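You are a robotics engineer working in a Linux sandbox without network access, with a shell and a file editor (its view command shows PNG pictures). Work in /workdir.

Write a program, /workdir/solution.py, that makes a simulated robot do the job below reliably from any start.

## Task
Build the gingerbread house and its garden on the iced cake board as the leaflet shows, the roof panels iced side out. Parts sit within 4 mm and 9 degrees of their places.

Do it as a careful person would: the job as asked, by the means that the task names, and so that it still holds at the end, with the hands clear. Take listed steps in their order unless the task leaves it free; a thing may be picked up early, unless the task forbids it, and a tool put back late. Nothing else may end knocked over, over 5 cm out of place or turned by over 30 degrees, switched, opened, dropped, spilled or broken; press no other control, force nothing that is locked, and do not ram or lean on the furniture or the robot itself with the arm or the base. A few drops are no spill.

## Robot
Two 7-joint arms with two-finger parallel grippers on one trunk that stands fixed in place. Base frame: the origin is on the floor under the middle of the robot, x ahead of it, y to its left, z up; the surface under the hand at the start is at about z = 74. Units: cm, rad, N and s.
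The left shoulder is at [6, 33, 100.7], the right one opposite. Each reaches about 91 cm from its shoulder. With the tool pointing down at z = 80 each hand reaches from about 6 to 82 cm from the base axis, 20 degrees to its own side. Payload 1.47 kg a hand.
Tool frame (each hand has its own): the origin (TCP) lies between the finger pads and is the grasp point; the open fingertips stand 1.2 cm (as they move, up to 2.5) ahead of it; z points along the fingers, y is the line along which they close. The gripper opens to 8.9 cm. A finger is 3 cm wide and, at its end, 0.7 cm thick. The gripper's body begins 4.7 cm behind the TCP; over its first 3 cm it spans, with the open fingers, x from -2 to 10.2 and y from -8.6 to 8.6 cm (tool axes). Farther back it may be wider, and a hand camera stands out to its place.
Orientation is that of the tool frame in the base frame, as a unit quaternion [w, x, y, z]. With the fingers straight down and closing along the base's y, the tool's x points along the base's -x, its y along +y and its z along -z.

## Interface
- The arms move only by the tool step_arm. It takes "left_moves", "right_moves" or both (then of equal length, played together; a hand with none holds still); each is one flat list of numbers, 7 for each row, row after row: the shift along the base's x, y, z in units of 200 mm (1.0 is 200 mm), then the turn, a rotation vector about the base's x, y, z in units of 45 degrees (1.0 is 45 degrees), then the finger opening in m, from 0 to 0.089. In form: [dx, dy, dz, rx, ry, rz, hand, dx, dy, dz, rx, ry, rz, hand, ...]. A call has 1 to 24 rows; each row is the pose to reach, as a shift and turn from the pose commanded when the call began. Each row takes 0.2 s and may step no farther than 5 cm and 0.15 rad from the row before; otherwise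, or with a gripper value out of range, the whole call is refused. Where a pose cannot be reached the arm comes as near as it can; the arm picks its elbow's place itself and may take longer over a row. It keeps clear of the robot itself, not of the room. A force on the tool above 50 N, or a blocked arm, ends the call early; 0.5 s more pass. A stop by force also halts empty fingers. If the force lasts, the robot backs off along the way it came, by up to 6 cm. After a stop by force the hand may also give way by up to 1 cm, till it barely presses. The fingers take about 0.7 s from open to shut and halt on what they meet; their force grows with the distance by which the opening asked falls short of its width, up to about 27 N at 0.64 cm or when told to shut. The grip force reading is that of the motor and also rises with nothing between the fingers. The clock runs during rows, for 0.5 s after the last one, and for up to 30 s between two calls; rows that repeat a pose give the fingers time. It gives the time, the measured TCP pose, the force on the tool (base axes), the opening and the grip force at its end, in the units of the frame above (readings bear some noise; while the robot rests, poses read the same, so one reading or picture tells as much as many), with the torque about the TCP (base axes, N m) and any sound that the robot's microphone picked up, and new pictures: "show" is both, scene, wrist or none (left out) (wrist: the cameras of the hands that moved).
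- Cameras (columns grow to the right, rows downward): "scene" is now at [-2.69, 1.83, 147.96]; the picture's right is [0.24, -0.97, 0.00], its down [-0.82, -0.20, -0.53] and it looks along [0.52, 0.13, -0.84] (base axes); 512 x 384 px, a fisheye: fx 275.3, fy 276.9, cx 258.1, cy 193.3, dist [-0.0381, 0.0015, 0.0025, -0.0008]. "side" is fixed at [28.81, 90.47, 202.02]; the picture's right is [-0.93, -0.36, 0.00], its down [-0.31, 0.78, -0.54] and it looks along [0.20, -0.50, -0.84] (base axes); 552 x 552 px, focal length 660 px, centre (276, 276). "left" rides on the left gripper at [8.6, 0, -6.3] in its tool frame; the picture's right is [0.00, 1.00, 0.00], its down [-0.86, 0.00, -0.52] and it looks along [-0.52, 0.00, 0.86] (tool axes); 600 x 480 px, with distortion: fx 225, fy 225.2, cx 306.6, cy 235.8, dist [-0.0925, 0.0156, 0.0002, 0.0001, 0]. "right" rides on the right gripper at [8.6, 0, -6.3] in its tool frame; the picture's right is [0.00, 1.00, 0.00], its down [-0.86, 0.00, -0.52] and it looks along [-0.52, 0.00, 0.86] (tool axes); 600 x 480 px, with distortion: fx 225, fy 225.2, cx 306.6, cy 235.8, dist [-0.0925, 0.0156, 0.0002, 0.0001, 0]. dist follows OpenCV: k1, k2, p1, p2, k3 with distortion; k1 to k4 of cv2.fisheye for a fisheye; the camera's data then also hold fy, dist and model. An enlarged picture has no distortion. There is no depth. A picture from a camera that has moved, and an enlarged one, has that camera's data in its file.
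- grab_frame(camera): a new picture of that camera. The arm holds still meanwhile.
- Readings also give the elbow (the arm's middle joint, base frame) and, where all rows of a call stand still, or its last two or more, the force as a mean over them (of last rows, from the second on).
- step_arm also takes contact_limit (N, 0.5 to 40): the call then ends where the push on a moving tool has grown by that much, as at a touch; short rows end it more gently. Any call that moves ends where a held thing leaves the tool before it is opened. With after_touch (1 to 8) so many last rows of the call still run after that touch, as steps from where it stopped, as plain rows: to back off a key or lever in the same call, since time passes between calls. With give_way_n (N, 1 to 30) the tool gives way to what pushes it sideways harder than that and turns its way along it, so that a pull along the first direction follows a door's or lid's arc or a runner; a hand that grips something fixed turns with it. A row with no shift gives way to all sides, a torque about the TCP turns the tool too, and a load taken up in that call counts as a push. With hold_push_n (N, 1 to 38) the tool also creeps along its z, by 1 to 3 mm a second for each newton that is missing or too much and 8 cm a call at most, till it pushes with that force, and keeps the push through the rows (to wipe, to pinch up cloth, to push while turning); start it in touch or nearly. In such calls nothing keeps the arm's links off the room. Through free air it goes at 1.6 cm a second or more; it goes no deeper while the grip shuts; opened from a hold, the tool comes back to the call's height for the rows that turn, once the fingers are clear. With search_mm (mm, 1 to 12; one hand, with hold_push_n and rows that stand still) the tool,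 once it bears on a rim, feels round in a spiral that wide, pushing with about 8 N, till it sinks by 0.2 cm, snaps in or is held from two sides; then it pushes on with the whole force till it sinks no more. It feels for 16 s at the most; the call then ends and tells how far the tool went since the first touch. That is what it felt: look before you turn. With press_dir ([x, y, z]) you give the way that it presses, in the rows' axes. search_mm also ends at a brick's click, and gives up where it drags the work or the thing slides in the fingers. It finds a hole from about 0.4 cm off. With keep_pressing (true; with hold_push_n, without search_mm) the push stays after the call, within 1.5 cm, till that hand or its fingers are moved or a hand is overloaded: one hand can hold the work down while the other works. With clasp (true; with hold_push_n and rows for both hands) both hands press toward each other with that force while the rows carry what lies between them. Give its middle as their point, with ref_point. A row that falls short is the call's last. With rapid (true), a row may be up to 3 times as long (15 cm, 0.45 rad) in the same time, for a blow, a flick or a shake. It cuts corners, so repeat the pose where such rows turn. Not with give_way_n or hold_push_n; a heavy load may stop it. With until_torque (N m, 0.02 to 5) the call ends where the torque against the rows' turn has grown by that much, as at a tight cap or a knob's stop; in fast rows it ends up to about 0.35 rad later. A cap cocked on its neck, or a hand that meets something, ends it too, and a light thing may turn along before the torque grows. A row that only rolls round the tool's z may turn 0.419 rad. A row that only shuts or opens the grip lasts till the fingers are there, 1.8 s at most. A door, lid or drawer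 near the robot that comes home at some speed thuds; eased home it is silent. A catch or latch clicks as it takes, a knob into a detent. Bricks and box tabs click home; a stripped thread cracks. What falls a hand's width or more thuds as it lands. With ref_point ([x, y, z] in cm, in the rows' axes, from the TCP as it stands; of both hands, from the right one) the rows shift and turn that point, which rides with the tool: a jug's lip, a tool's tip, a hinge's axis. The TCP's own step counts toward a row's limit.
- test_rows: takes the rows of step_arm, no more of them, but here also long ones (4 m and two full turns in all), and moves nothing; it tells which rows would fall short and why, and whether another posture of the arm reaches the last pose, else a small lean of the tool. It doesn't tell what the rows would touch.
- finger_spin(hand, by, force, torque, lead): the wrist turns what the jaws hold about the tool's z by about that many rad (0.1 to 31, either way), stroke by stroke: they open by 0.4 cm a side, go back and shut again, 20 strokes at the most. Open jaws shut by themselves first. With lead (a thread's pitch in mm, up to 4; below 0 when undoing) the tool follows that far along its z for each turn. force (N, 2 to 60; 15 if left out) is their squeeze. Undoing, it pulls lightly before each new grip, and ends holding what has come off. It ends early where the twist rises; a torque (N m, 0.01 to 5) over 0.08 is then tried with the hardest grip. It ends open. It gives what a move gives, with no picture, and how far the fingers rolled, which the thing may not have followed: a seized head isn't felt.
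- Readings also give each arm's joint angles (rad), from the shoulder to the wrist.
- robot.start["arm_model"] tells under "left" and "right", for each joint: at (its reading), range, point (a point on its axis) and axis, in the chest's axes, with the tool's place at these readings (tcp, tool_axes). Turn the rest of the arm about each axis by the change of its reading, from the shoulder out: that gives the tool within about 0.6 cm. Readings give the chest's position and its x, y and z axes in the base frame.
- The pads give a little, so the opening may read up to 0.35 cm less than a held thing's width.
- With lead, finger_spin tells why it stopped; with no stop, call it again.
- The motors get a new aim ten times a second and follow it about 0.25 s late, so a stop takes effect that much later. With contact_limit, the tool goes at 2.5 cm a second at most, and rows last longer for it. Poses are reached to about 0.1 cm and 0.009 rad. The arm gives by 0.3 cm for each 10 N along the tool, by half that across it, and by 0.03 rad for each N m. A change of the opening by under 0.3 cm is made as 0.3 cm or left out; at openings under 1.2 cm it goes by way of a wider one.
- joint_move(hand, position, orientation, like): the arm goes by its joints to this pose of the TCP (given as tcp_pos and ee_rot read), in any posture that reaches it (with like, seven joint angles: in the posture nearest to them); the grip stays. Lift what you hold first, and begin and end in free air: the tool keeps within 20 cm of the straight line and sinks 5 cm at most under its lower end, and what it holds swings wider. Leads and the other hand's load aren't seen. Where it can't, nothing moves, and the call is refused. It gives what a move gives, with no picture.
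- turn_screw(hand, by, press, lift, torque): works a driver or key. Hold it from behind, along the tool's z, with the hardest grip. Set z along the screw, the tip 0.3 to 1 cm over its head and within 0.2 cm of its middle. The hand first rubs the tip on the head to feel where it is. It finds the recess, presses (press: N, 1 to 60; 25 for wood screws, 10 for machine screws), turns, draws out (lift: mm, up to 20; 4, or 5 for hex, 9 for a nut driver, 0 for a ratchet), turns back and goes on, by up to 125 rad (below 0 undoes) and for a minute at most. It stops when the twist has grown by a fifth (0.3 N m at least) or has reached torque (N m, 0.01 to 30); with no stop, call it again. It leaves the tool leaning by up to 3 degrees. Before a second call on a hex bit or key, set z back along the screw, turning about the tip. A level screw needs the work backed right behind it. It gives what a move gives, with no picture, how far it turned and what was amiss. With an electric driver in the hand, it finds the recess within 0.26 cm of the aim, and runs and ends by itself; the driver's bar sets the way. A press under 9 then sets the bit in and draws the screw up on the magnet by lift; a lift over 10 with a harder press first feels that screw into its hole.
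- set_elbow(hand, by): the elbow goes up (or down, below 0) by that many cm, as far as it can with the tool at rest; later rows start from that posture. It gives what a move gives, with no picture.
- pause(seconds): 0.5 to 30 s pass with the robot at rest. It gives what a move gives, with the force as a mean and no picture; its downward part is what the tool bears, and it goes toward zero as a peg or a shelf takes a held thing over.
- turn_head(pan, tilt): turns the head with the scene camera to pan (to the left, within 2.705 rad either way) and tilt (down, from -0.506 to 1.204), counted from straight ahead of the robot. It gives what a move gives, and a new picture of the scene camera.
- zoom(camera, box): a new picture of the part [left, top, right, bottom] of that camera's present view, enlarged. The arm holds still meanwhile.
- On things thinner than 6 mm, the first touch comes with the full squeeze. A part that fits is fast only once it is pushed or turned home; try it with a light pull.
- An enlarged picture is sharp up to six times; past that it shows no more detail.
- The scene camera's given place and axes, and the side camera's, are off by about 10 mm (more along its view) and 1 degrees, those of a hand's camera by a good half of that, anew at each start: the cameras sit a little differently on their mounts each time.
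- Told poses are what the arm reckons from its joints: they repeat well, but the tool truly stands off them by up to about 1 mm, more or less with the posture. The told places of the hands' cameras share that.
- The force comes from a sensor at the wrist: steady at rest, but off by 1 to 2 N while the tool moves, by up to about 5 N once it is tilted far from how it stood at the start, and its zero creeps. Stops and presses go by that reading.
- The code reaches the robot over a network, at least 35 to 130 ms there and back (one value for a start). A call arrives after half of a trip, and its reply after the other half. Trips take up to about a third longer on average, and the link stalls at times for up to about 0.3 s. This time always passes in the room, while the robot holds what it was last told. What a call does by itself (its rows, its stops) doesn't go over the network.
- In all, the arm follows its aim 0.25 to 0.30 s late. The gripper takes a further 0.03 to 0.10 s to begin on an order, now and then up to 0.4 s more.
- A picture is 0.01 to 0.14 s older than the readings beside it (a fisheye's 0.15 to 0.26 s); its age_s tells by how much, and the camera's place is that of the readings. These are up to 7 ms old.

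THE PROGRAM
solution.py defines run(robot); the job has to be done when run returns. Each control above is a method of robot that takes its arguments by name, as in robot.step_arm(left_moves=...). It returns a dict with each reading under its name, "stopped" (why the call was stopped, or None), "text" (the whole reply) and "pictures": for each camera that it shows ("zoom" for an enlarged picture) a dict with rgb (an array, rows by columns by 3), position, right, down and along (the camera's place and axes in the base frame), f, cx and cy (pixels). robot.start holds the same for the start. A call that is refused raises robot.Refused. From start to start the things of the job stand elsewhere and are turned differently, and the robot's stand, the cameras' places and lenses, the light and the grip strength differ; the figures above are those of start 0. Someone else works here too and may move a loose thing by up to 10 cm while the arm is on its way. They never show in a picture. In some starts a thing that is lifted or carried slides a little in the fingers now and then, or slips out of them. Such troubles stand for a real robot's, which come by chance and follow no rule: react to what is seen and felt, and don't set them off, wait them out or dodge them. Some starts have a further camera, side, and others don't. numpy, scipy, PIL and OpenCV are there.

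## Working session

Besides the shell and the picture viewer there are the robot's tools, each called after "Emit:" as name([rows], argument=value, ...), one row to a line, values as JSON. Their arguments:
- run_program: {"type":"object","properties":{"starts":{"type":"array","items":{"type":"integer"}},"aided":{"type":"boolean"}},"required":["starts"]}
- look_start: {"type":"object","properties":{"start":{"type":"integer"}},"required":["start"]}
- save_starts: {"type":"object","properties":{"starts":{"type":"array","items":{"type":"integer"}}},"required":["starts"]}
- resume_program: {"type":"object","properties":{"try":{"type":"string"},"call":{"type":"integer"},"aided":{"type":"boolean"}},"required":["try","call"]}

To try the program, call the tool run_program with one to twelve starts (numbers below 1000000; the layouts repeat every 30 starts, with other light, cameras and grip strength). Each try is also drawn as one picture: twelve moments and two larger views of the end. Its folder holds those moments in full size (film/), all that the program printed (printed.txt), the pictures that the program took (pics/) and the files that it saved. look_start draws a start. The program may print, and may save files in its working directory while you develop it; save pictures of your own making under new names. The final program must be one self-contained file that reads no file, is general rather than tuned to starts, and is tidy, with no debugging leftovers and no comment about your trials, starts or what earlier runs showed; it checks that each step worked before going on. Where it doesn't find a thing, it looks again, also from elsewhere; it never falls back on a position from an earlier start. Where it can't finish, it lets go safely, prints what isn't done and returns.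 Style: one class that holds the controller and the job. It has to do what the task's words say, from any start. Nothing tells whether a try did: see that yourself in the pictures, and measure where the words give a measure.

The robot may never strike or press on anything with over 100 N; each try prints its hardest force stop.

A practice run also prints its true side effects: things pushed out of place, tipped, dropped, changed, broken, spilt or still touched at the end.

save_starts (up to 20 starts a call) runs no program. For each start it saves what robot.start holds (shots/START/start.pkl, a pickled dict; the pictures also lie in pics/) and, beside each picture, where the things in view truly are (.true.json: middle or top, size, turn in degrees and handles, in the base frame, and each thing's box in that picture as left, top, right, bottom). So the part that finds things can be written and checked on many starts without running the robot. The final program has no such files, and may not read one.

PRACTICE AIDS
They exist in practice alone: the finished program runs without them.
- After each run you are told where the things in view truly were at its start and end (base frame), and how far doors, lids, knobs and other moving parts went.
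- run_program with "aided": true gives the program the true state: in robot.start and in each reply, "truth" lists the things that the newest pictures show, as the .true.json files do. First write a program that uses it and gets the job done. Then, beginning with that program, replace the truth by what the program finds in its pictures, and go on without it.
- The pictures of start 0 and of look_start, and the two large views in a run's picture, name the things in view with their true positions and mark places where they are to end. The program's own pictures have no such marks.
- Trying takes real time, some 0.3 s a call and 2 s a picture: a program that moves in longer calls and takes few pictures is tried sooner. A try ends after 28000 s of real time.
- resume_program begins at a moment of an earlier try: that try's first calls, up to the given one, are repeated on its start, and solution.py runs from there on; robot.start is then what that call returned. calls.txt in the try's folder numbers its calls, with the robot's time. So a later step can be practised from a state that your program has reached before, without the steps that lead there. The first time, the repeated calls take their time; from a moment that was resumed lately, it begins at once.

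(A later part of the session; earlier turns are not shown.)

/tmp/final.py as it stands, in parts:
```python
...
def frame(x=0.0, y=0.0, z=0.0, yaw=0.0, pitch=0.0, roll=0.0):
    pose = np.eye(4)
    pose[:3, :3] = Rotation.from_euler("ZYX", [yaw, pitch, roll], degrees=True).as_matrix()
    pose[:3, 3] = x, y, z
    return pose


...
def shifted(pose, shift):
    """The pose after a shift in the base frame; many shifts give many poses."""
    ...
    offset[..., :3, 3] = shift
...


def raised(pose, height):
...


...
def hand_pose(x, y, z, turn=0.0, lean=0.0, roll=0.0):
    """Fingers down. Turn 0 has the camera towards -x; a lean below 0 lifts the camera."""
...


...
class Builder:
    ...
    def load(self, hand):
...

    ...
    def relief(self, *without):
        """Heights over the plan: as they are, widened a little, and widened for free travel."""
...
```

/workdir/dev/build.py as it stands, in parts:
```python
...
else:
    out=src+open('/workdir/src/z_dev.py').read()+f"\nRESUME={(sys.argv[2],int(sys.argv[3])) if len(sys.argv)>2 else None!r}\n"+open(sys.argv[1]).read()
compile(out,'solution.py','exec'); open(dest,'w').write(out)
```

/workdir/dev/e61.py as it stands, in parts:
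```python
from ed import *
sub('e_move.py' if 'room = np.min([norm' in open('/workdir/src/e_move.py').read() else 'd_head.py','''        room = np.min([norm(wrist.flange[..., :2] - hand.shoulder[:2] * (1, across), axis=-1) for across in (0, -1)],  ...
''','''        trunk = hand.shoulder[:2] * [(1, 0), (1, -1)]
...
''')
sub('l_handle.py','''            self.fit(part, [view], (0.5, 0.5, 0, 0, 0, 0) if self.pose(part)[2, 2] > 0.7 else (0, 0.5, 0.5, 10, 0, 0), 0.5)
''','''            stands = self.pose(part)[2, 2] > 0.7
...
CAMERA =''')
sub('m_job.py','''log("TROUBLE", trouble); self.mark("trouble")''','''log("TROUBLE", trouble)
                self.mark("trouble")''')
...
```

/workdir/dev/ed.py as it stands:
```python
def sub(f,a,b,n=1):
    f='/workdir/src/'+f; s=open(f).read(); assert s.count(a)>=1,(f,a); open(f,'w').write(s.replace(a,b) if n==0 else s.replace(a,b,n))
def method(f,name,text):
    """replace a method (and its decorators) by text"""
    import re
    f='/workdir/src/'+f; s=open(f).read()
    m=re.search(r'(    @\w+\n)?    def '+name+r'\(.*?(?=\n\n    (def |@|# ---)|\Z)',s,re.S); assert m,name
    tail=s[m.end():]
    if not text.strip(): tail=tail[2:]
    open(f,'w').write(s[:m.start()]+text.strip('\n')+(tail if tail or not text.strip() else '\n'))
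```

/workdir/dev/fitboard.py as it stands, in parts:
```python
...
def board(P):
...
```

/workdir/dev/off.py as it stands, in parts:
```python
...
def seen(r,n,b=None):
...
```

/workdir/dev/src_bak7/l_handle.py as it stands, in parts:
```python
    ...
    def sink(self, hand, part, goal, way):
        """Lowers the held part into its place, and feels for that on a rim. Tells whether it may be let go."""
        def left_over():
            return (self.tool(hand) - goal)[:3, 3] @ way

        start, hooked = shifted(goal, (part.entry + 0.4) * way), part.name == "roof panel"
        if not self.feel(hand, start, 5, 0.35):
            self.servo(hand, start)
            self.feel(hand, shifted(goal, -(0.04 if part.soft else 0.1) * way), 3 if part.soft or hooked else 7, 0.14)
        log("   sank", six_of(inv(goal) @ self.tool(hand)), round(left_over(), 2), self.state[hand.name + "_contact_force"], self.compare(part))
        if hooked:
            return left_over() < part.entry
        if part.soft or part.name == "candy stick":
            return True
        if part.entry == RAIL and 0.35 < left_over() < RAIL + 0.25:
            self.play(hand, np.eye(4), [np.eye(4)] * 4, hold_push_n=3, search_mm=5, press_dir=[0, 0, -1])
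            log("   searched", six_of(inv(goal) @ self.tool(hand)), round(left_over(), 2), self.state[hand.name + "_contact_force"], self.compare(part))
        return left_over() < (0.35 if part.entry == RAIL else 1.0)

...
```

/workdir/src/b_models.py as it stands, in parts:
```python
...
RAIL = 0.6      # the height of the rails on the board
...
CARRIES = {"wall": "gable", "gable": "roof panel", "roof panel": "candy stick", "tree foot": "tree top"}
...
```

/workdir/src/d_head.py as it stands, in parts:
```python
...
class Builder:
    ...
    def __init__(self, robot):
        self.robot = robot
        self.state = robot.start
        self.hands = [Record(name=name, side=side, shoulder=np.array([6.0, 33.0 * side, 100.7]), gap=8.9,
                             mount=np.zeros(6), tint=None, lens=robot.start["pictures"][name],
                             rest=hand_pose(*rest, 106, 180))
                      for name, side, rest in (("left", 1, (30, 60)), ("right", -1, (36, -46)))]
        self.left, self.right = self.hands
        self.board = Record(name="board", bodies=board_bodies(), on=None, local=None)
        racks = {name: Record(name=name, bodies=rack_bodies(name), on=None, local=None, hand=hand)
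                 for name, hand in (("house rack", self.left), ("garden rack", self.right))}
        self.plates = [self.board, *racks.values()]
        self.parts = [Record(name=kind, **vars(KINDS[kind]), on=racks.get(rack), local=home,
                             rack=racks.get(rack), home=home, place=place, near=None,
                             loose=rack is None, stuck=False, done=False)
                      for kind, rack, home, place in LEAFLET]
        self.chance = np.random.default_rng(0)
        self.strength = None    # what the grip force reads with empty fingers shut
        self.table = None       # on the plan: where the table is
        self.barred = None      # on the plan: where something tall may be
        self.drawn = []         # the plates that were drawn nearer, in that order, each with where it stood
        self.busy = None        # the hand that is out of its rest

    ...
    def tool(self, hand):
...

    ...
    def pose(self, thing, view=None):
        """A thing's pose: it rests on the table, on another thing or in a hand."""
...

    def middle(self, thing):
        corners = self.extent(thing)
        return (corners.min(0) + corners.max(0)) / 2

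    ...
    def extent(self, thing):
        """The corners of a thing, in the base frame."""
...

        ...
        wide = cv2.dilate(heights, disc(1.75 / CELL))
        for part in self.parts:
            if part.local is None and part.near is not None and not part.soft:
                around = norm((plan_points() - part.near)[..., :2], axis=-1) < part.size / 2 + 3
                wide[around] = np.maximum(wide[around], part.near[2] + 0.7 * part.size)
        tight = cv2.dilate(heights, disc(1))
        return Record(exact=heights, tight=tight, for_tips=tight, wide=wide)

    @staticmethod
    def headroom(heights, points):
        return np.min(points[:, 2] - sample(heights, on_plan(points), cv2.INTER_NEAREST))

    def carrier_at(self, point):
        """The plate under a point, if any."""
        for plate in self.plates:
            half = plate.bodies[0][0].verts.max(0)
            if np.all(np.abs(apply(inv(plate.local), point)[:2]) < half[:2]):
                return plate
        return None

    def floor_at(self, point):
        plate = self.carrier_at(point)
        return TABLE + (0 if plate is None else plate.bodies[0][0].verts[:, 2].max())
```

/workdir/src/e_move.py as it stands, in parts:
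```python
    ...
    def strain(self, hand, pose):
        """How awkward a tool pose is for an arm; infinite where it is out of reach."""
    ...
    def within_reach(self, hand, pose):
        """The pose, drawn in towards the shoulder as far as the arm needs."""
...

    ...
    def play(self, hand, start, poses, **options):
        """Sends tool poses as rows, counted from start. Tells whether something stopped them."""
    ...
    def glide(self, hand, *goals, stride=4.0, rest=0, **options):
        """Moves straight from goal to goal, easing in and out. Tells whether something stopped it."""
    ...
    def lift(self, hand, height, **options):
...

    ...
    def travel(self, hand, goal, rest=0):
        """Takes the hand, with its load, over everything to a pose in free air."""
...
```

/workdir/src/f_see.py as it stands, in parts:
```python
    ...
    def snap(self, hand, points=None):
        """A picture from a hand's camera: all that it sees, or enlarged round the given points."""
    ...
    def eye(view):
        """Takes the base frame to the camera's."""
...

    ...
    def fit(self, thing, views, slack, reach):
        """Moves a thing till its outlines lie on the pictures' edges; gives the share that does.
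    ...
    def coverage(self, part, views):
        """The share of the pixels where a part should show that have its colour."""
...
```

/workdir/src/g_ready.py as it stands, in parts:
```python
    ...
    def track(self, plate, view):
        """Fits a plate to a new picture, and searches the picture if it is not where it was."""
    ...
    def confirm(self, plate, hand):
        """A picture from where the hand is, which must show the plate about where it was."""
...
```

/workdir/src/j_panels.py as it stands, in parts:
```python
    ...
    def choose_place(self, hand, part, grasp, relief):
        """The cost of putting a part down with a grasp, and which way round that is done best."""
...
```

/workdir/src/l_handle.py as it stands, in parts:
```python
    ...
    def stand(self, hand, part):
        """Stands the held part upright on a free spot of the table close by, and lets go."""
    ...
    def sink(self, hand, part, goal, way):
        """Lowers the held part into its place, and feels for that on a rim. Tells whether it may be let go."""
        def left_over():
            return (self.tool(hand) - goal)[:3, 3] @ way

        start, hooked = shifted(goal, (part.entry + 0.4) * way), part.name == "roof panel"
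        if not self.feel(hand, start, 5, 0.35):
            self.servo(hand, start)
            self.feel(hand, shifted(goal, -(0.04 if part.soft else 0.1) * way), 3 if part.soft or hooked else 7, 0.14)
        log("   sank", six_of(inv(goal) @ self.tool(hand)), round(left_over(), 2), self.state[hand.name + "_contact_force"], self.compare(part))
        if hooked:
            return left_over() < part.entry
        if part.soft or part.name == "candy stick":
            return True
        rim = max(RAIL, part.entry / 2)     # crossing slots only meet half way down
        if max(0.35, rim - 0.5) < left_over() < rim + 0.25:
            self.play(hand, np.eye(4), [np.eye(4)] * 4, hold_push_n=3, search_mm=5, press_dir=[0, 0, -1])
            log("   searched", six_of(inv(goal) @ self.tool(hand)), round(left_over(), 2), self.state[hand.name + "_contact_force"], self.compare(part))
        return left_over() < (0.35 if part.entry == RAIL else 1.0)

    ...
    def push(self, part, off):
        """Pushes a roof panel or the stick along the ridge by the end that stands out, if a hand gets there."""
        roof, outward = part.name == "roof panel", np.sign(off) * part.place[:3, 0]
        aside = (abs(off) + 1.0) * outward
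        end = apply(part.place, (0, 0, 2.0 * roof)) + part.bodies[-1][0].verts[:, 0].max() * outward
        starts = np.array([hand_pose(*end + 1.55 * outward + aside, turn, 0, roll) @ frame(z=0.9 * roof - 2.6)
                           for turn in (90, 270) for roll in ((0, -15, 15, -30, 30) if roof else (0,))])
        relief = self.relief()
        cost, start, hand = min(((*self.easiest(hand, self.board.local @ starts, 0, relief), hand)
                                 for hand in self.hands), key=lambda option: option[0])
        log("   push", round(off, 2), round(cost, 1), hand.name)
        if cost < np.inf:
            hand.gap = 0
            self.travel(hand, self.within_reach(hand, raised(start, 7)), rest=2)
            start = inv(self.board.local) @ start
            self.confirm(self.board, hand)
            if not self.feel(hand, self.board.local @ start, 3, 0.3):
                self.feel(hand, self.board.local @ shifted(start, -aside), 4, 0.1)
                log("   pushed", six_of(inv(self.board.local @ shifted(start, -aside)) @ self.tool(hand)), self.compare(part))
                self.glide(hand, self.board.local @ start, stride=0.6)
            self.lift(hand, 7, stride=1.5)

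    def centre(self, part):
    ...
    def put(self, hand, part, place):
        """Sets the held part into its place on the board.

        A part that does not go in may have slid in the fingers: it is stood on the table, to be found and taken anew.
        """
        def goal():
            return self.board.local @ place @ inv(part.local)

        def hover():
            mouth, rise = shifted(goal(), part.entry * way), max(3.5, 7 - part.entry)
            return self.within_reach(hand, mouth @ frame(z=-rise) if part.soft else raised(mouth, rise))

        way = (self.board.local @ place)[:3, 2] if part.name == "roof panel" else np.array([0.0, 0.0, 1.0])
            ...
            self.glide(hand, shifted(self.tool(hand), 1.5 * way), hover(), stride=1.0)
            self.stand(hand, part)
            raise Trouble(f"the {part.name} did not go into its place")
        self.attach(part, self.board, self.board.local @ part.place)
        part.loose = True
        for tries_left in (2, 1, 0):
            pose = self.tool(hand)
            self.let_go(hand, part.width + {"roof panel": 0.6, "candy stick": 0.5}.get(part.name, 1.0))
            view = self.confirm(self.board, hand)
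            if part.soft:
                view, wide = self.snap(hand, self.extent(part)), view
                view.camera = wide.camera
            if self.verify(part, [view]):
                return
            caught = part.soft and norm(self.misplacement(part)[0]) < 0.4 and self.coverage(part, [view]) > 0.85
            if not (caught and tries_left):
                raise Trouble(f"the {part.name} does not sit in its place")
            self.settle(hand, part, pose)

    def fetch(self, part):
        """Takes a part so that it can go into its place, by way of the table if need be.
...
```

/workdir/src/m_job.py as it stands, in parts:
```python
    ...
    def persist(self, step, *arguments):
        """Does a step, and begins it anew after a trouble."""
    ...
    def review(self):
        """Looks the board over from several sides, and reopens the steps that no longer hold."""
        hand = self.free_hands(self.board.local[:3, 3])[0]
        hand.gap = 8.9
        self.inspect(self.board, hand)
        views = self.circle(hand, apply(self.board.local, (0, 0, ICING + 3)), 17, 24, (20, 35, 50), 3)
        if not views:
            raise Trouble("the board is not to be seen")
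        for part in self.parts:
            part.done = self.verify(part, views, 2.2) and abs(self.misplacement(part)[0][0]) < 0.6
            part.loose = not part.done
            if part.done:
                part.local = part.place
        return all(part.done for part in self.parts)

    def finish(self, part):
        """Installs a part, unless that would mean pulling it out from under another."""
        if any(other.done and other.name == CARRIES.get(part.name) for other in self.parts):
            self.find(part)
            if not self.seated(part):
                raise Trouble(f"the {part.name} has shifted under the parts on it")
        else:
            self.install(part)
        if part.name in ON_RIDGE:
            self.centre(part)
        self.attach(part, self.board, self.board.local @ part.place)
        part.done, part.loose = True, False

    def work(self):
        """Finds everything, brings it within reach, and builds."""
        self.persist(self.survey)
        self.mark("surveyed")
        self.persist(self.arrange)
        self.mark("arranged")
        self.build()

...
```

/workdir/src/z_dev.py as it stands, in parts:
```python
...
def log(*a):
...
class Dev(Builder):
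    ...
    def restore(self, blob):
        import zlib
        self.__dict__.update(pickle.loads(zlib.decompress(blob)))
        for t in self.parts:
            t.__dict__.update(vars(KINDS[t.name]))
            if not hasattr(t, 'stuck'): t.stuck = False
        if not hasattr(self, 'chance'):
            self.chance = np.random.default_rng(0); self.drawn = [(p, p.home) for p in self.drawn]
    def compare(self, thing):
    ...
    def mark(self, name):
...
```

Emit:
resume_program(try="043_start21", call=168, aided=true)

```text
start 21: the program ran to its end; ended at 681 s after 83 calls; force stops 0; side effects: ginger gable0 is still touched; picture: runs/044_start21/film.png
truly, at the start (base frame, cm): iced cake board middle [65.3, 20.7, 75.0], turned 1.0 degrees; gingerbread wall middle [57.0, 65.8, 78.2], turned -111.0 degrees; gingerbread gable middle [71.5, 53.3, 80.9], turned -111.0 degrees; gingerbread roof panel middle [60.3, 57.6, 79.2], turned -111.0 degrees; tree foot middle [64.4, -5.4, 77.5], turned -89.0 degrees; tree top middle [69.9, -5.3, 78.8], turned -89.0 degrees; gingerbread man middle [58.9, -5.5, 78.1], turned -89.0 degrees; gingerbread fence middle [53.4, -5.1, 76.6], turned -89.0 degrees; gingerbread wall middle [52.4, 53.8, 78.2], turned -111.0 degrees; gingerbread gable middle [76.6, 51.3, 80.9], turned -111.0 degrees; gingerbread roof panel middle [65.7, 55.5, 79.2], turned -111.0 degrees; tree foot middle [64.6, -15.4, 77.5], turned -89.0 degrees; tree top middle [70.1, -15.3, 78.8], turned -89.0 degrees; gingerbread man middle [59.1, -15.5, 78.1], turned -89.0 degrees; gingerbread fence middle [53.6, -16.1, 76.6], turned -89.0 degrees; candy stick middle [64.5, 44.9, 76.3], turned -21.0 degrees
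truly, at the end (base frame, cm): iced cake board middle [49.0, -0.3, 75.0], turned 1.0 degrees; gingerbread wall middle [47.3, 4.6, 76.1], turned 90.0 degrees; gingerbread gable middle [49.6, 8.3, 93.7], turned -180.0 degrees; gingerbread roof panel middle [56.2, 57.3, 79.2], turned -112.0 degrees; tree foot middle [64.3, -23.3, 77.5], turned -89.0 degrees; tree top middle [69.8, -23.1, 78.8], turned -89.0 degrees; gingerbread man middle [58.8, -23.4, 78.1], turned -89.0 degrees; gingerbread fence middle [53.3, -23.0, 76.6], turned -89.0 degrees; gingerbread wall middle [54.3, 4.4, 78.5], turned 91.0 degrees; gingerbread gable middle [72.5, 50.8, 80.9], turned -112.0 degrees; gingerbread roof panel middle [61.6, 55.1, 79.2], turned -112.0 degrees; tree foot middle [64.5, -33.3, 77.5], turned -89.0 degrees; tree top middle [70.1, -33.1, 78.8], turned -89.0 degrees; gingerbread man middle [59.0, -33.4, 78.1], turned -89.0 degrees; gingerbread fence middle [53.6, -34.0, 76.6], turned -89.0 degrees; candy stick middle [60.2, 44.5, 76.3], turned -22.0 degrees
```

```bash
cd /workdir; grep -v "servo" runs/044*/log.txt | cut -c1-200
```

```text
   plan 0.5 left [67.44 52.8  75.  ] ypr [-111.98    0.      0.  ] [ 0.   0.  10.6] ypr [180.   0. 180.]
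   fit house rack v[171] reach 0.6 support 0.68 moved [ 0.04  0.05 -0.12  0.32 -0.04 -0.01] 
   coverage 0.93  true-belief [-0.03 -0.08  0.  ] yaw -0.0 tilt 0
   gripped 0 0.64 27.2
   fit board v[179] reach 0.6 support 0.94 moved [ 0.06  0.04 -0.02  0.01 -0.   -0.1 ]  true-belief [-0.09  0.09  0.02] yaw -0.1 tilt 0
   sank [ 0.06  0.01  0.01 -0.23 -0.12 -0.11] -0.01 [0.1, 0.1, 2.4]  true-belief [-0.07 -0.03  0.01] yaw -0.3 tilt 0
OFFSET (0.25, 0) True
   fit board v[190] reach 0.6 support 0.93 moved [-0.01  0.02 -0.01  0.04 -0.07  0.03]  true-belief [-0.07  0.07  0.01] yaw -0.2 tilt 0
   sank [-0.02 -0.03 -0.01  0.23  0.    0.26] 0.01 [-1.3, 3.2, 3.1]  true-belief [-0.01 -0.02 -0.01] yaw 0.1 tilt 0
OFFSET (0, 0.2) True
   fit board v[199] reach 0.6 support 0.93 moved [ 0.02 -0.   -0.04  0.01 -0.01 -0.01]  true-belief [-0.09  0.07  0.04] yaw -0.2 tilt 0
   #203 stopped: stopped in row 15 (left hand): the force on the tool changed by as much as was asked; the 
   sank [ 0.04  0.01 -3.15 -0.11 -0.23  0.02] 3.15 [-0.7, 0.0, 1.4]  true-belief [ 0.    0.01 -0.05] yaw -0.1 tilt 0
   searched [-0.46 -0.03 -0.02 -0.8  -0.12  0.13] 0.02 [0.4, 0.5, 2.5]  true-belief [ 0.01 -0.02 -0.02] yaw -0.0 tilt 1
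OFFSET (-0.25, 0) True
   fit board v[207] reach 0.6 support 0.93 moved [-0.04 -0.03 -0.04  0.04 -0.02  0.01]  true-belief [-0.06  0.1   0.04] yaw -0.2 tilt 0
   sank [ 0.05  0.04 -0.01  0.   -0.34  0.03] 0.01 [-1.7, -0.2, 3.0]  true-belief [ 0.01 -0.04 -0.01] yaw -0.1 tilt 0
OFFSET (0, -0.2) True
   fit board v[218] reach 0.6 support 0.93 moved [ 0.    0.   -0.02 -0.01 -0.1  -0.03]  true-belief [-0.06  0.1   0.02] yaw -0.1 tilt 0
   #224 MOVED wall 1 [-0.2  0.1  0. ]
   #224 stopped: stopped in row 17 (left hand): the force on the tool changed by as much as was asked; the 
   sank [ 0.08  0.05 -3.13 -0.23 -0.35  0.11] 3.13 [-0.2, 0.2, 1.8]  true-belief [-0.03 -0.07 -0.03] yaw -0.0 tilt 0
   #225 MOVED wall 0 [0.7  0.19 0.  ]
   #225 MOVED wall 1 [-0.4   0.11  0.  ]
   searched [ 0.25 -0.31 -3.13 -0.11 -0.34 -0.35] 3.13 [-0.4, -1.4, 4.4]  true-belief [-0.07  0.   -0.03] yaw -0.5 tilt 1
OFFSET (0.38, 0) False
   #226 MOVED wall 1 [-0.4  -0.09 -0.1 ]
   fit board v[228] reach 0.6 support 0.92 moved [ 0.02 -0.01 -0.03  0.06 -0.1   0.03]  true-belief [-0.07  0.11  0.03] yaw -0.2 tilt 0
   #233 MOVED wall 0 [ 0.2 -0.  -0.1]
   #233 stopped: stopped in row 9 (left hand): the force on the tool changed by as much as was asked; the c
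   sank [ 0.08  0.01 -6.24  0.23  0.23  0.02] 6.24 [-0.1, -0.1, 2.5]  true-belief [ 0.01 -0.01  0.06] yaw -0.1 tilt 0
OFFSET (0.2, 0.2) False
   #234 MOVED wall 0 [-0.1 -0.1  0.1]
   fit board v[236] reach 0.6 support 0.91 moved [ 0.01  0.02 -0.05  0.   -0.08 -0.02]  true-belief [-0.08  0.09  0.05] yaw -0.1 tilt 0
   #241 stopped: stopped in row 10 (left hand): the force on the tool changed by as much as was asked; the 
   sank [ 0.18  0.03 -6.27  0.12 -0.11 -0.23] 6.27 [0.0, 0.1, 2.5]  true-belief [ 0.   -0.04  0.03] yaw 0.6 tilt 0
OFFSET (0, 0.33) False
   fit board v[244] reach 0.6 support 0.92 moved [ 0.01 -0.02 -0.06 -0.05 -0.16  0.03]  true-belief [-0.09  0.11  0.06] yaw -0.2 tilt 0
   #249 stopped: stopped in row 16 (left hand): the force on the tool changed by as much as was asked; the 
   sank [-0.01  0.01 -3.14 -0.46  0.57  0.15] 3.14 [-0.3, -0.2, 1.6]  true-belief [-0.04 -0.06 -0.04] yaw -0.0 tilt 1
   #250 MOVED wall 0 [0.71 0.29 0.  ]
   #250 MOVED wall 1 [1.5  0.07 0.1 ]
   searched [ 0.41 -0.32 -3.13 -0.58  0.34  0.95] 3.13 [-0.6, -2.0, 3.1]  true-belief [-0.04 -0.03  0.07] yaw -0.2 tilt 1
OFFSET (-0.2, -0.2) False
   #251 MOVED wall 0 [ 1.4   0.17 -2.5 ]
   #251 MOVED wall 1 [ 0.4  -0.01 -0.1 ]
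== #251 t=681 cpu=11 real=1013 end
```

```bash
cd /workdir/dev; python - <<'E'
from ed import *
sub('l_handle.py','''        rim = max(RAIL, part.entry / 2)     # crossing slots only meet half way down
        if max(0.35, rim - 0.5) < left_over() < rim + 0.25:
''','''        if part.entry == RAIL and 0.35 < left_over() < RAIL + 0.25:
''')
E
cd ..; python - <<'E'
import cv2, numpy as np, glob, json
fs=sorted(glob.glob('runs/041_start21/pics/*_zoom.png'))
for i,f in enumerate(fs[:70]):
    j=json.load(open(f[:-3]+'json')); print(i,f[-12:-9],j['position'],end=' | ')
E
```

```text
0 007 [53.21, -18.46, 110.02] | 1 009 [70.08, -18.57, 111.79] | 2 013 [54.31, 28.96, 110.12] | 3 017 [72.21, 24.1, 112.04] | 4 025 [52.7, -15.39, 110.07] | 5 027 [72.73, -18.78, 112.13] | 6 031 [54.4, 24.7, 110.14] | 7 035 [72.54, 21.68, 112.06] | 8 043 [54.12, -17.3, 110.01] | 9 045 [70.84, -16.85, 111.94] | 10 049 [51.2, 25.06, 109.96] | 11 053 [72.37, 23.73, 112.09] | 12 059 [64.53, 22.75, 95.41] | 13 061 [68.52, 36.28, 88.24] | 14 065 [63.79, 21.7, 95.35] | 15 070 [62.55, 6.17, 88.3] | 16 073 [63.99, 20.27, 95.37] | 17 077 [62.93, 53.71, 99.68] | 18 083 [50.07, 21.51, 88.19] | 19 086 [56.98, 21.03, 93.46] | 20 088 [64.17, 19.51, 95.27] | 21 091 [59.11, 14.96, 93.47] | 22 093 [64.74, 5.39, 88.33] | 23 095 [55.02, -11.3, 99.59] | 24 099 [62.48, -10.13, 84.82] | 25 103 [64.41, -29.92, 88.51] | 26 105 [72.19, -29.78, 89.98] | 27 120 [58.83, 3.47, 90.93] | 28 134 [58.79, -14.64, 90.52] | 29 136 [69.59, 6.57, 88.58] | 30 140 [77.07, -2.6, 84.61] | 31 145 [73.71, 0.3, 92.64] | 32 164 [70.17, 17.86, 91.4] | 33 178 [53.43, -3.28, 91.04] | 34 182 [55.05, 60.09, 90.99] | 35 192 [50.57, 60.19, 90.81] | 36 196 [56.34, 73.36, 94.02] | 37 205 [44.68, -4.55, 94.33] | 38 214 [44.74, -4.46, 94.29] | 39 217 [51.59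, 61.46, 94.02] | 40 226 [53.55, -4.28, 94.55] | 41 238 [52.7, -3.9, 94.32] | 42 242 [70.69, 60.73, 98.95] | 43 250 [57.18, 8.06, 102.33] | 44 269 [57.3, 8.06, 102.27] | 45 289 [57.28, 8.09, 102.25] | 46 307 [57.32, 7.99, 102.16] | 47 320 [57.27, 8.07, 99.23] | 48 322 [75.18, 57.25, 100.62] | 49 330 [55.93, 0.79, 103.88] | 50 350 [55.99, 0.84, 103.89] | 51 371 [56.1, 0.73, 103.83] | 52 392 [56.09, 0.83, 103.87] | 53 411 [55.94, 0.75, 103.88] | 54 421 [55.25, 0.83, 100.85] | 55 423 [48.35, 65.02, 95.75] | 56 426 [59.43, 65.22, 96.61] | 57 436 [52.2, 12.91, 100.05] | 58 445 [52.62, 12.93, 100.31] | 59 447 [43.02, 5.94, 99.75] | 60 449 [53.7, 62.74, 95.8] | 61 452 [64.79, 63.11, 96.61] | 62 462 [45.47, -4.47, 100.1] | 63 470 [44.78, -4.6, 100.54] | 64 474 [66.08, 26.93, 96.75] | 65 475 [66.08, 26.93, 96.76] | 66 480 [47.76, 3.37, 104.03] | 67 481 [47.76, 3.37, 104.03] | 68 484 [62.98, 7.0, 102.01] | 69 485 [62.98, 6.99, 102.02] | 
```

```bash
cd /workdir; python - <<'E'
import cv2, numpy as np, pickle
r='runs/041_start21/pics/'
out=[]
for n in (250,269,289,307,330,350,371,392,411):
    i=cv2.imread(r+f'{n:03d}_zoom.png')
    i=cv2.resize(i,(1200,960),interpolation=cv2.INTER_CUBIC)[::-1,::-1][220:720,440:800].copy()
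    out.append(cv2.putText(i,str(n),(10,30),0,1,(0,0,255),2))
out.insert(4,out[0]*0)
m=np.vstack([np.hstack(out[:5]),np.hstack(out[5:])]).copy()
for y in range(0,1000,50): m[y,:,:]=m[y,:,:]//2
cv2.imwrite('pics/m.png',m)
E
```

```text
(no output)
```

View /workdir/pics/m.png

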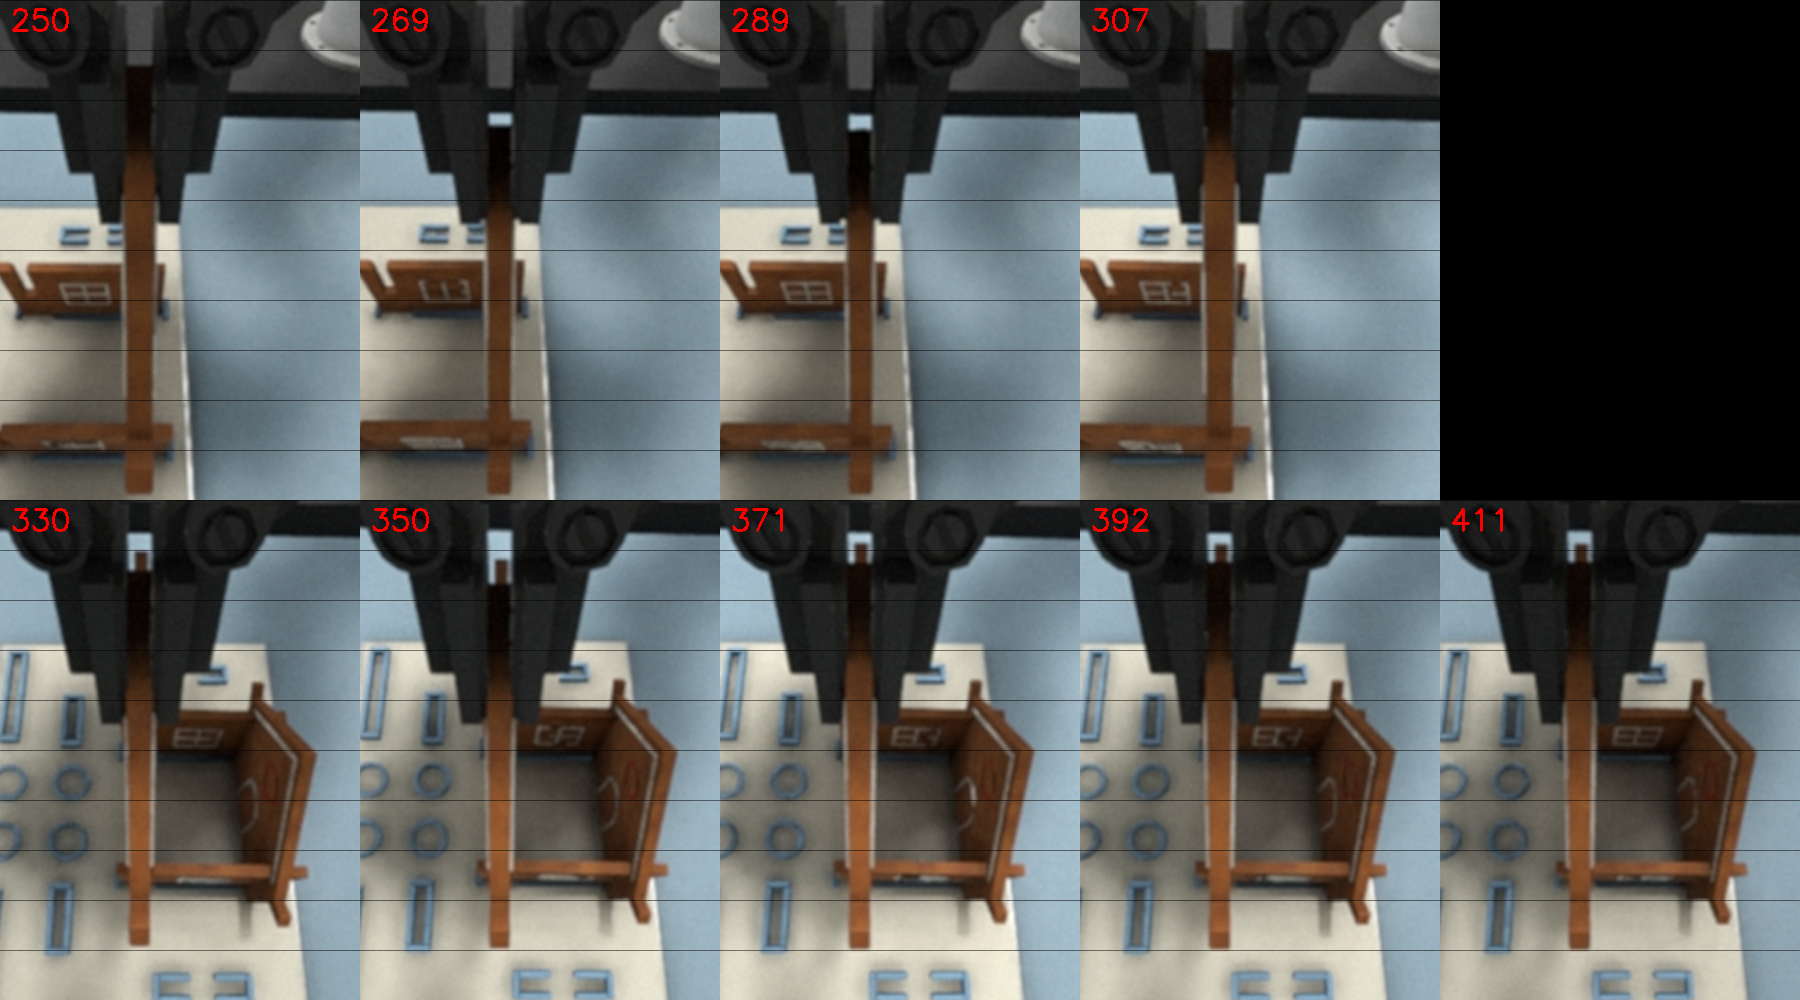

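```bash
cd /workdir/dev; python - <<'E'
from ed import *
sub('d_head.py','''    def middle(self, thing):
''','''    @staticmethod
    def bears(lower, upper):
        """Whether, in their places, one part rests on the other."""
        return CARRIES.get(lower.name) == upper.name and norm((lower.place - upper.place)[:2, 3]) < 10

    def covered(self, part):
        return any(other.done and self.bears(part, other) for other in self.parts)

    def middle(self, thing):
''')
sub('m_job.py','''        if any(other.done and other.name == CARRIES.get(part.name) for other in self.parts):
''','''        if self.covered(part):
''')
sub('m_job.py','''    def work(self):
''','''    def catch_up(self, parts):
        """Finishes, in their order, those of some parts that are still open."""
        for part in parts:
            if not part.done:
                self.finish(part)
                self.mark("put " + part.name)

    def work(self):
''')
sub('m_job.py','''            for part in self.parts:
                if not part.done:
                    self.persist(self.finish, part)
                    self.mark("put " + part.name)
''','''            for step in range(len(self.parts)):
                self.persist(self.catch_up, self.parts[:step + 1])
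''')
sub('l_handle.py','''        A part that does not go in may have slid in the fingers: it is stood on the table, to be found and taken anew.
''','''        If it does not go in, it may have slid in the fingers, or the parts under it may be awry.
        It is then stood on the table, and all of them are to be found anew.
''')
sub('l_handle.py','''        self.confirm(self.board, hand)
        if part.soft:
            self.fit(part, [self.snap(hand, self.extent(part))], (0.1, 0.1, 0.05, 3, 3, 0), 0.3)
        if not self.sink(hand, part, goal(), way):
            self.glide(hand, shifted(self.tool(hand), 1.5 * way), hover(), stride=1.0)
            self.stand(hand, part)
''','''        view = self.confirm(self.board, hand)
        if part.soft:
            self.fit(part, [self.snap(hand, self.extent(part))], (0.1, 0.1, 0.05, 3, 3, 0), 0.3)
        bearers = [other for other in self.parts if self.bears(other, part) and not self.covered(other)]
        log("   bearers", [round(self.coverage(other, [view]), 2) for other in bearers])
        if any(self.coverage(other, [view]) < 0.3 for other in bearers) or not self.sink(hand, part, goal(), way):
            self.glide(hand, shifted(self.tool(hand), 1.5 * way), hover(), stride=1.0)
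            self.stand(hand, part)
            for other in bearers:
                other.done, other.loose = False, True
''')
E
cat > t72.py <<'E'
from off import *
import re
Dev.quiet=1
rs=sorted(glob.glob('/workdir/runs/039_*')+glob.glob('/workdir/runs/040_*')+glob.glob('/workdir/runs/043_*'))
for r in rs[int(sys.argv[1])::2]:
    L=open(r+'/log.txt').read(); out=[]
    for n in re.findall(r'   hover .*\n   fit board v\[(\d+)\]',L):
        b,v=seen(os.path.basename(r),int(n))
        part=b.load(v.hand)
        be=[o for o in b.parts if b.bears(o,part) and not b.covered(o)]
        if not be: continue
        b.track(b.board,v)
        out.append(part.name[:6]+' '+' '.join(f'{b.coverage(o,[v]):.2f}' for o in be))
    print(os.path.basename(r),' | '.join(out),flush=True)
E
(OMP_NUM_THREADS=1 timeout 550 python t72.py 0 > /tmp/b0.txt 2>&1 & OMP_NUM_THREADS=1 timeout 550 python t72.py 1 > /tmp/b1.txt 2>&1; wait); sort /tmp/b0.txt /tmp/b1.txt
```

```text
039_start11 gable 0.98 0.98 | roof p 0.99 0.97 | candy  0.97 0.99 | tree t 0.55 | tree t 0.74
039_start12 gable 0.94 0.88 | roof p 0.96 0.95 | candy  0.87 0.93 | tree t 0.84 | tree t 0.80
039_start14 gable 0.85 0.76 | roof p 0.90 0.93 | candy  0.90 0.81 | tree t 0.80 | tree t 0.77
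039_start16 gable 0.87 0.94 | roof p 0.95 0.92 | candy  0.91 0.90 | tree t 0.64 | tree t 0.64
039_start17 gable 0.94 0.95 | roof p 0.99 0.95 | candy  0.90 0.94 | tree t 0.63 | tree t 0.71
039_start31 gable 0.92 0.90 | roof p 0.92 0.94 | candy  0.88 0.92 | tree t 0.76 | tree t 0.79
039_start32 gable 0.90 0.85 | roof p 0.91 0.89 | candy  0.88 0.88 | tree t 0.73 | tree t 0.54 | tree t 0.57
039_start33 gable 0.93 0.93 | roof p 0.95 0.94 | candy  0.98 0.92 | tree t 0.70 | tree t 0.81
039_start34 gable 0.89 0.90 | roof p 0.97 0.97 | candy  0.96 0.99 | tree t 0.68 | tree t 0.63
039_start35 gable 0.97 0.99 | roof p 0.99 0.95 | candy  0.98 0.99 | tree t 0.72 | tree t 0.70
039_start36 gable 0.93 0.94 | roof p 0.94 0.93 | candy  0.87 0.93 | tree t 0.78 | tree t 0.67
039_start38 gable 0.94 0.94 | roof p 0.95 0.91 | candy  0.97 0.89 | tree t 0.76 | tree t 0.78
040_start11 gable 1.00 0.99 | roof p 0.99 0.96 | candy  0.99 0.98 | tree t 0.60 | tree t 0.74
040_start39 gable 0.90 0.86 | roof p 0.90 0.95 | candy  0.91 0.85 | tree t 0.83 | tree t 0.86
040_start40 gable 0.89 0.87 | roof p 0.94 0.92 | candy  0.88 0.90 | tree t 0.61 | tree t 0.80
040_start42 gable 0.90 0.92 | roof p 0.94 0.93 | candy  0.87 0.92 | tree t 0.67 | tree t 0.71
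040_start43 gable 0.93 0.94 | roof p 0.94 0.95 | candy  0.92 0.92 | tree t 0.65 | tree t 0.79
040_start44 gable 0.89 0.80 | roof p 0.95 0.94 | candy  0.90 0.89 | tree t 0.72 | tree t 0.76
040_start45 gable 0.92 0.86 | roof p 0.92 0.95 | candy  0.91 0.93 | tree t 0.66 | tree t 0.69
040_start46 gable 0.98 0.95 | roof p 0.98 0.98 | candy  0.99 0.97 | tree t 0.55 | tree t 0.56
040_start47 gable 0.81 0.93 | roof p 0.97 0.94 | candy  0.95 0.92 | tree t 0.75 | tree t 0.79
040_start48 gable 0.94 0.93 | roof p 0.96 0.97 | candy  0.96 0.94 | tree t 0.74 | tree t 0.78
040_start49 gable 0.88 0.91 | roof p 0.93 0.92 | candy  0.92 0.95 | tree t 0.62 | tree t 0.75
040_start60 gable 0.85 0.86 | roof p 0.94 0.92 | candy  0.81 0.89 | tree t 0.72 | tree t 0.78
043_start21 gable 0.87 0.85 | roof p 0.91 0.93 | candy  0.84 0.89 | tree t 0.67 | tree t 0.69
043_start22 gable 0.90 0.89 | gable 0.87 0.82 | roof p 0.90 0.92 | candy  0.88 0.84 | tree t 0.65 | tree t 0.74
043_start24 gable 0.77 0.85 | gable 0.80 0.89 | roof p 0.90 0.96 | candy  0.86 0.92 | tree t 0.77 | tree t 0.82
043_start26 gable 0.89 0.93 | roof p 0.91 0.91 | candy  0.89 0.86 | tree t 0.77 | tree t 0.81
043_start27 gable 0.86 0.89 | roof p 0.95 0.95 | candy  0.92 0.91 | tree t 0.64 | tree t 0.73
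043_start29 gable 0.93 0.93 | roof p 0.92 0.91 | candy  0.89 0.89 | tree t 0.60 | tree t 0.62 | tree t 0.70
```

```bash
cd /workdir/dev; cat > s7.py <<'E'
def script(b):
    part=next(p for p in b.parts if not p.done); plan=b.fetch(part); hand=plan.hand
    cost,place=b.choose_place(hand,part,inv(part.local),b.relief())
    up=np.array([0.,0,1])
    goal=b.board.local@place@inv(part.local)
    b.travel(hand,b.within_reach(hand,raised(goal,part.entry+3.5)),rest=2); b.confirm(b.board,hand)
    goal=b.board.local@place@frame(0.42,0)@inv(part.local)
    log('OFFSET',b.sink(hand,part,goal,up))
    b.play(hand, np.eye(4), [np.eye(4)] * 4, hold_push_n=3, search_mm=5, press_dir=[0, 0, -1])
    b.glide(hand,raised(b.tool(hand),1.5),b.within_reach(hand,raised(b.tool(hand),part.entry+3)),stride=1.0)
    b.mark('leaned')
    for k in (3,4): b.persist(b.catch_up,b.parts[:k])
E
cd ..; python dev/build.py dev/s7.py 043_start21 168
```

```text
(no output)
```

Emit:
resume_program(try="043_start21", call=168, aided=true)

```text
start 21: the program ran to its end; ended at 829 s after 141 calls; force stops 0; side effects: none; picture: runs/045_start21/film.png
truly, at the start (base frame, cm): iced cake board middle [65.3, 20.7, 75.0], turned 1.0 degrees; gingerbread wall middle [57.0, 65.8, 78.2], turned -111.0 degrees; gingerbread gable middle [71.5, 53.3, 80.9], turned -111.0 degrees; gingerbread roof panel middle [60.3, 57.6, 79.2], turned -111.0 degrees; tree foot middle [64.4, -5.4, 77.5], turned -89.0 degrees; tree top middle [69.9, -5.3, 78.8], turned -89.0 degrees; gingerbread man middle [58.9, -5.5, 78.1], turned -89.0 degrees; gingerbread fence middle [53.4, -5.1, 76.6], turned -89.0 degrees; gingerbread wall middle [52.4, 53.8, 78.2], turned -111.0 degrees; gingerbread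 gable middle [76.6, 51.3, 80.9], turned -111.0 degrees; gingerbread roof panel middle [65.7, 55.5, 79.2], turned -111.0 degrees; tree foot middle [64.6, -15.4, 77.5], turned -89.0 degrees; tree top middle [70.1, -15.3, 78.8], turned -89.0 degrees; gingerbread man middle [59.1, -15.5, 78.1], turned -89.0 degrees; gingerbread fence middle [53.6, -16.1, 76.6], turned -89.0 degrees; candy stick middle [64.5, 44.9, 76.3], turned -21.0 degrees
truly, at the end (base frame, cm): iced cake board middle [49.0, -0.3, 75.0], turned 1.0 degrees; gingerbread wall middle [44.4, 4.1, 78.6], turned 92.0 degrees; gingerbread gable middle [48.9, 7.7, 81.3], turned -179.0 degrees; gingerbread roof panel middle [56.2, 57.3, 79.2], turned -112.0 degrees; tree foot middle [64.3, -23.3, 77.5], turned -89.0 degrees; tree top middle [69.8, -23.1, 78.8], turned -89.0 degrees; gingerbread man middle [58.8, -23.4, 78.1], turned -89.0 degrees; gingerbread fence middle [53.3, -23.0, 76.6], turned -89.0 degrees; gingerbread wall middle [53.4, 4.2, 78.6], turned 92.0 degrees; gingerbread gable middle [49.0, 0.5, 81.3], turned -179.0 degrees; gingerbread roof panel middle [61.6, 55.1, 79.2], turned -112.0 degrees; tree foot middle [64.5, -33.3, 77.5], turned -89.0 degrees; tree top middle [70.1, -33.1, 78.8], turned -89.0 degrees; gingerbread man middle [59.0, -33.4, 78.1], turned -89.0 degrees; gingerbread fence middle [53.6, -34.0, 76.6], turned -89.0 degrees; candy stick middle [60.2, 44.5, 76.3], turned -22.0 degrees
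Setback: the gable did not go into its place.
Setback: the gable did not go into its place.
```

```bash
cd /workdir; grep -v "servo\|fit board" runs/045*/log.txt | cut -c1-200
```

```text
   plan 0.5 left [67.44 52.8  75.  ] ypr [-111.98    0.      0.  ] [ 0.   0.  10.6] ypr [180.   0. 180.]
   fit house rack v[171] reach 0.6 support 0.67 moved [ 0.04  0.04 -0.17  0.27 -0.02 -0.01] 
   coverage 0.92  true-belief [-0.03 -0.07  0.  ] yaw -0.0 tilt 0
   gripped 0 0.64 28.0
   #184 MOVED wall 1 [ 0.4  -0.01  0.  ]
   #184 stopped: stopped in row 17 (left hand): the force on the tool changed by as much as was asked; the 
   sank [ 0.2   0.02 -3.03  0.1   1.15 -0.32] 3.03 [-0.3, -0.2, 1.2]  true-belief [-0.11  0.   -0.03] yaw 0.5 tilt 1
OFFSET False
   #185 MOVED wall 1 [-0.5   0.11  0.  ]
   #185 stopped: stopped in row 4 (left hand): it sank and bears again, or is held from two sides; the comm
== #186 t=494 cpu=4 real=90 leaned
   hover 0.64 27.4  true-belief [-0.05  0.06 -0.03] yaw -0.0 tilt 0
   bearers [np.float64(0.87), np.float64(0.85)]
   #194 stopped: stopped in row 16 (left hand): the force on the tool changed by as much as was asked; the 
   sank [ 0.05 -0.01 -3.08  0.12 -0.46  0.17] 3.08 [-0.3, -0.3, 1.9]  true-belief [-0.08  0.04  0.02] yaw -0.0 tilt 0
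   #198 stopped: stopped in row 17 (left hand): the force on the tool changed by as much as was asked; the 
   stood at 0.029983004496784815 0.7  true-belief [-0.07 -0.03 -0.03] yaw -0.1 tilt 0
TROUBLE the gable did not go into its place
== #201 t=532 cpu=6 real=153 trouble
   fit wall v[203, 207, 211] reach 0.5 support 0.92 moved [ 0.08 -0.03 -0.1  -0.65 -0.17  1.4 ]  true-belief [0.01 0.07 0.1 ] yaw -0.6 tilt 0
   expected 0.92 0.9
   misplacement [0.03 0.01 0.02] 1.5
== #212 t=566 cpu=21 real=206 put wall
   fit wall v[215, 219, 222] reach 0.5 support 0.75 moved [-0.07  0.14 -0.15  0.19 -0.11 -0.61]  true-belief [0.14 0.05 0.15] yaw 0.5 tilt 0
   expected 0.75 0.93
   misplacement [0.02 0.04 0.01] 0.7
== #223 t=606 cpu=37 real=266 put wall
   fit gable v[226, 229, 232] reach 0.5 support 0.97 moved [-0.13  0.14 -0.01  0.43 -0.16  0.23]  true-belief [ 0.06 -0.15  0.02] yaw -0.3 tilt 0
   expected 0.97 0.86
   misplacement [-4.41  9.32 -1.38] 14.0
   plan 0.4 left [44.19 16.83 74.02] ypr [-164.71   -0.17    0.43] [ 0.   0.  10.6] ypr [180.   0. 180.]
   fit gable v[235] reach 0.3 support 0.92 moved [-0.01  0.03 -0.   -0.    0.    0.01]  true-belief [ 0.07 -0.17 -0.02] yaw -0.3 tilt 0
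   coverage 0.87  true-belief [ 0.07 -0.17 -0.02] yaw -0.3 tilt 0
   gripped 0 0.64 27.1
   hover 0.64 27.3  true-belief [0.13 0.01 0.  ] yaw -0.5 tilt 0
   bearers [np.float64(0.9), np.float64(0.83)]
   sank [ 0.07  0.04 -0.03 -0.11 -0.23  0.03] 0.03 [0.3, -0.1, 2.7]  true-belief [ 0.06 -0.04 -0.03] yaw -0.1 tilt 0
   fit gable v[253] reach 0.5 support 0.94 moved [ 0.02 -0.03 -0.04  0.36  0.04 -0.32]  TRUE [ 0.04 -0.1  -0.  ] true-belief [-0.02  0.04  0.04] yaw 0.1 tilt 0
   verify gable 0.94 0.97 False  TRUE [ 0.04 -0.1  -0.  ] true-belief [-0.02  0.04  0.04] yaw 0.1 tilt 0
   misplacement [ 0.02 -0.06 -0.04] 0.4
== #253 t=686 cpu=47 real=363 put gable
   plan 1.3 left [72.55 50.68 75.  ] ypr [-111.99    0.      0.  ] [ 0.   0.  10.6] ypr [180. -12. 180.]
   fit house rack v[256] reach 0.6 support 0.80 moved [-0.04  0.01 -0.13  0.08 -0.04 -0.06] 
   coverage 0.95  true-belief [-0.06 -0.1   0.  ] yaw 0.1 tilt 0
   gripped 0 0.6 26.6
   hover 0.6 27.5  true-belief [-0.09 -0.02  0.05] yaw -0.0 tilt 0
   bearers []
   #268 stopped: stopped in row 16 (left hand): the force on the tool changed by as much as was asked; the 
   sank [ 0.69  0.06 -3.04  0.19  0.4   0.26] 3.12 [-0.4, -0.1, 1.8]  true-belief [-0.13 -0.02 -0.02] yaw 0.1 tilt 1
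   #274 stopped: stopped in row 13 (left hand): the force on the tool changed by as much as was asked; the 
   stood at 0.6900063920795674 1.2  true-belief [-0.09 -0.05 -0.59] yaw -0.0 tilt 1
TROUBLE the gable did not go into its place
== #277 t=750 cpu=50 real=450 trouble
   fit gable v[280, 283, 286] reach 0.5 support 0.97 moved [-0.13  0.09 -0.04  0.07 -0.1  -0.08]  true-belief [ 0.04 -0.14  0.04] yaw 0.1 tilt 0
   expected 0.97 0.86
   misplacement [ 7.41 16.21 -1.39] 13.8
   plan 0.2 left [56.17 16.87 74.01] ypr [-165.06   -0.1     0.07] [ 0.   0.  10.6] ypr [180.   0. 180.]
   fit gable v[290] reach 0.3 support 0.98 moved [-0.05 -0.01 -0.   -0.   -0.   -0.  ]  true-belief [ 0.09 -0.12 -0.01] yaw 0.1 tilt 0
   coverage 0.79  true-belief [ 0.09 -0.12 -0.01] yaw 0.1 tilt 0
   gripped 0 0.6 27.0
   hover 0.6 27.2  true-belief [ 0.04  0.   -0.78] yaw -0.1 tilt 1
   bearers []
   #305 stopped: stopped in row 16 (left hand): the force on the tool changed by as much as was asked; the 
   sank [ 0.04  0.05 -0.83 -0.23 -0.12  0.03] 0.83 [-0.5, -0.3, 2.1]  true-belief [ 0.09 -0.06 -0.83] yaw -0.1 tilt 0
   fit gable v[309] reach 0.5 support 0.61 moved [ 0.06  0.   -0.04  0.08 -0.91 -0.4 ]  TRUE [ 0.01 -0.1  -0.  ] true-belief [-0.06 -0.01  0.04] yaw 0.3 tilt 0
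   verify gable 0.61 0.94 False  TRUE [ 0.01 -0.1  -0.  ] true-belief [-0.06 -0.01  0.04] yaw 0.3 tilt 0
   misplacement [-0.01 -0.   -0.04] 1.0
== #309 t=829 cpu=61 real=556 put gable
== #309 t=829 cpu=61 real=556 end
```

```bash
cd /workdir/dev; python - <<'E'
from ed import *
sub('d_head.py','loose=rack is None, stuck=False, done=False)','loose=rack is None, stuck=False, done=False, jams=0)')
sub('l_handle.py','''        It is then stood on the table, and all of them are to be found anew.
''','''        It is then stood on the table, and all of them are to be found anew. After two such jams the aim is varied.
''')
sub('l_handle.py','''            return self.board.local @ place @ inv(part.local)

        def hover''','''            return self.board.local @ place @ frame(x=(0, 0, 0.15, -0.15)[part.jams % 4]) @ inv(part.local)

        def hover''')
sub('l_handle.py','''            self.stand(hand, part)
            for other in bearers:''','''            self.stand(hand, part)
            part.jams += 1
            for other in bearers:''')
sub('z_dev.py',"            if not hasattr(t, 'stuck'): t.stuck = False\n","            if not hasattr(t, 'stuck'): t.stuck = False\n            if not hasattr(t, 'jams'): t.jams = 0\n")
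E
cat > s7.py <<'E'
def script(b):
    hand=b.left
    for wall,push in ((b.parts[0],1.7),(b.parts[1],4.5)):
        P=b.pose(wall); hand.gap=0
        opts=[P@hand_pose(0,-1.6*s,7.9,t) for t in (0,180) for s in (1,)]
        start=min(opts,key=lambda p:b.strain(hand,p))
        b.travel(hand,raised(start,6),rest=2); b.glide(hand,start,stride=1)
        b.glide(hand,shifted(start,(push+0.57)*P[:3,1]),stride=0.4); b.lift(hand,6,rest=2); b.snap(hand); b.robot.pause(seconds=1)
    b.mark('leaned')
    for k in (3,4): b.persist(b.catch_up,b.parts[:k])
E
cd ..; python dev/build.py dev/s7.py 043_start21 168
```

```text
(no output)
```

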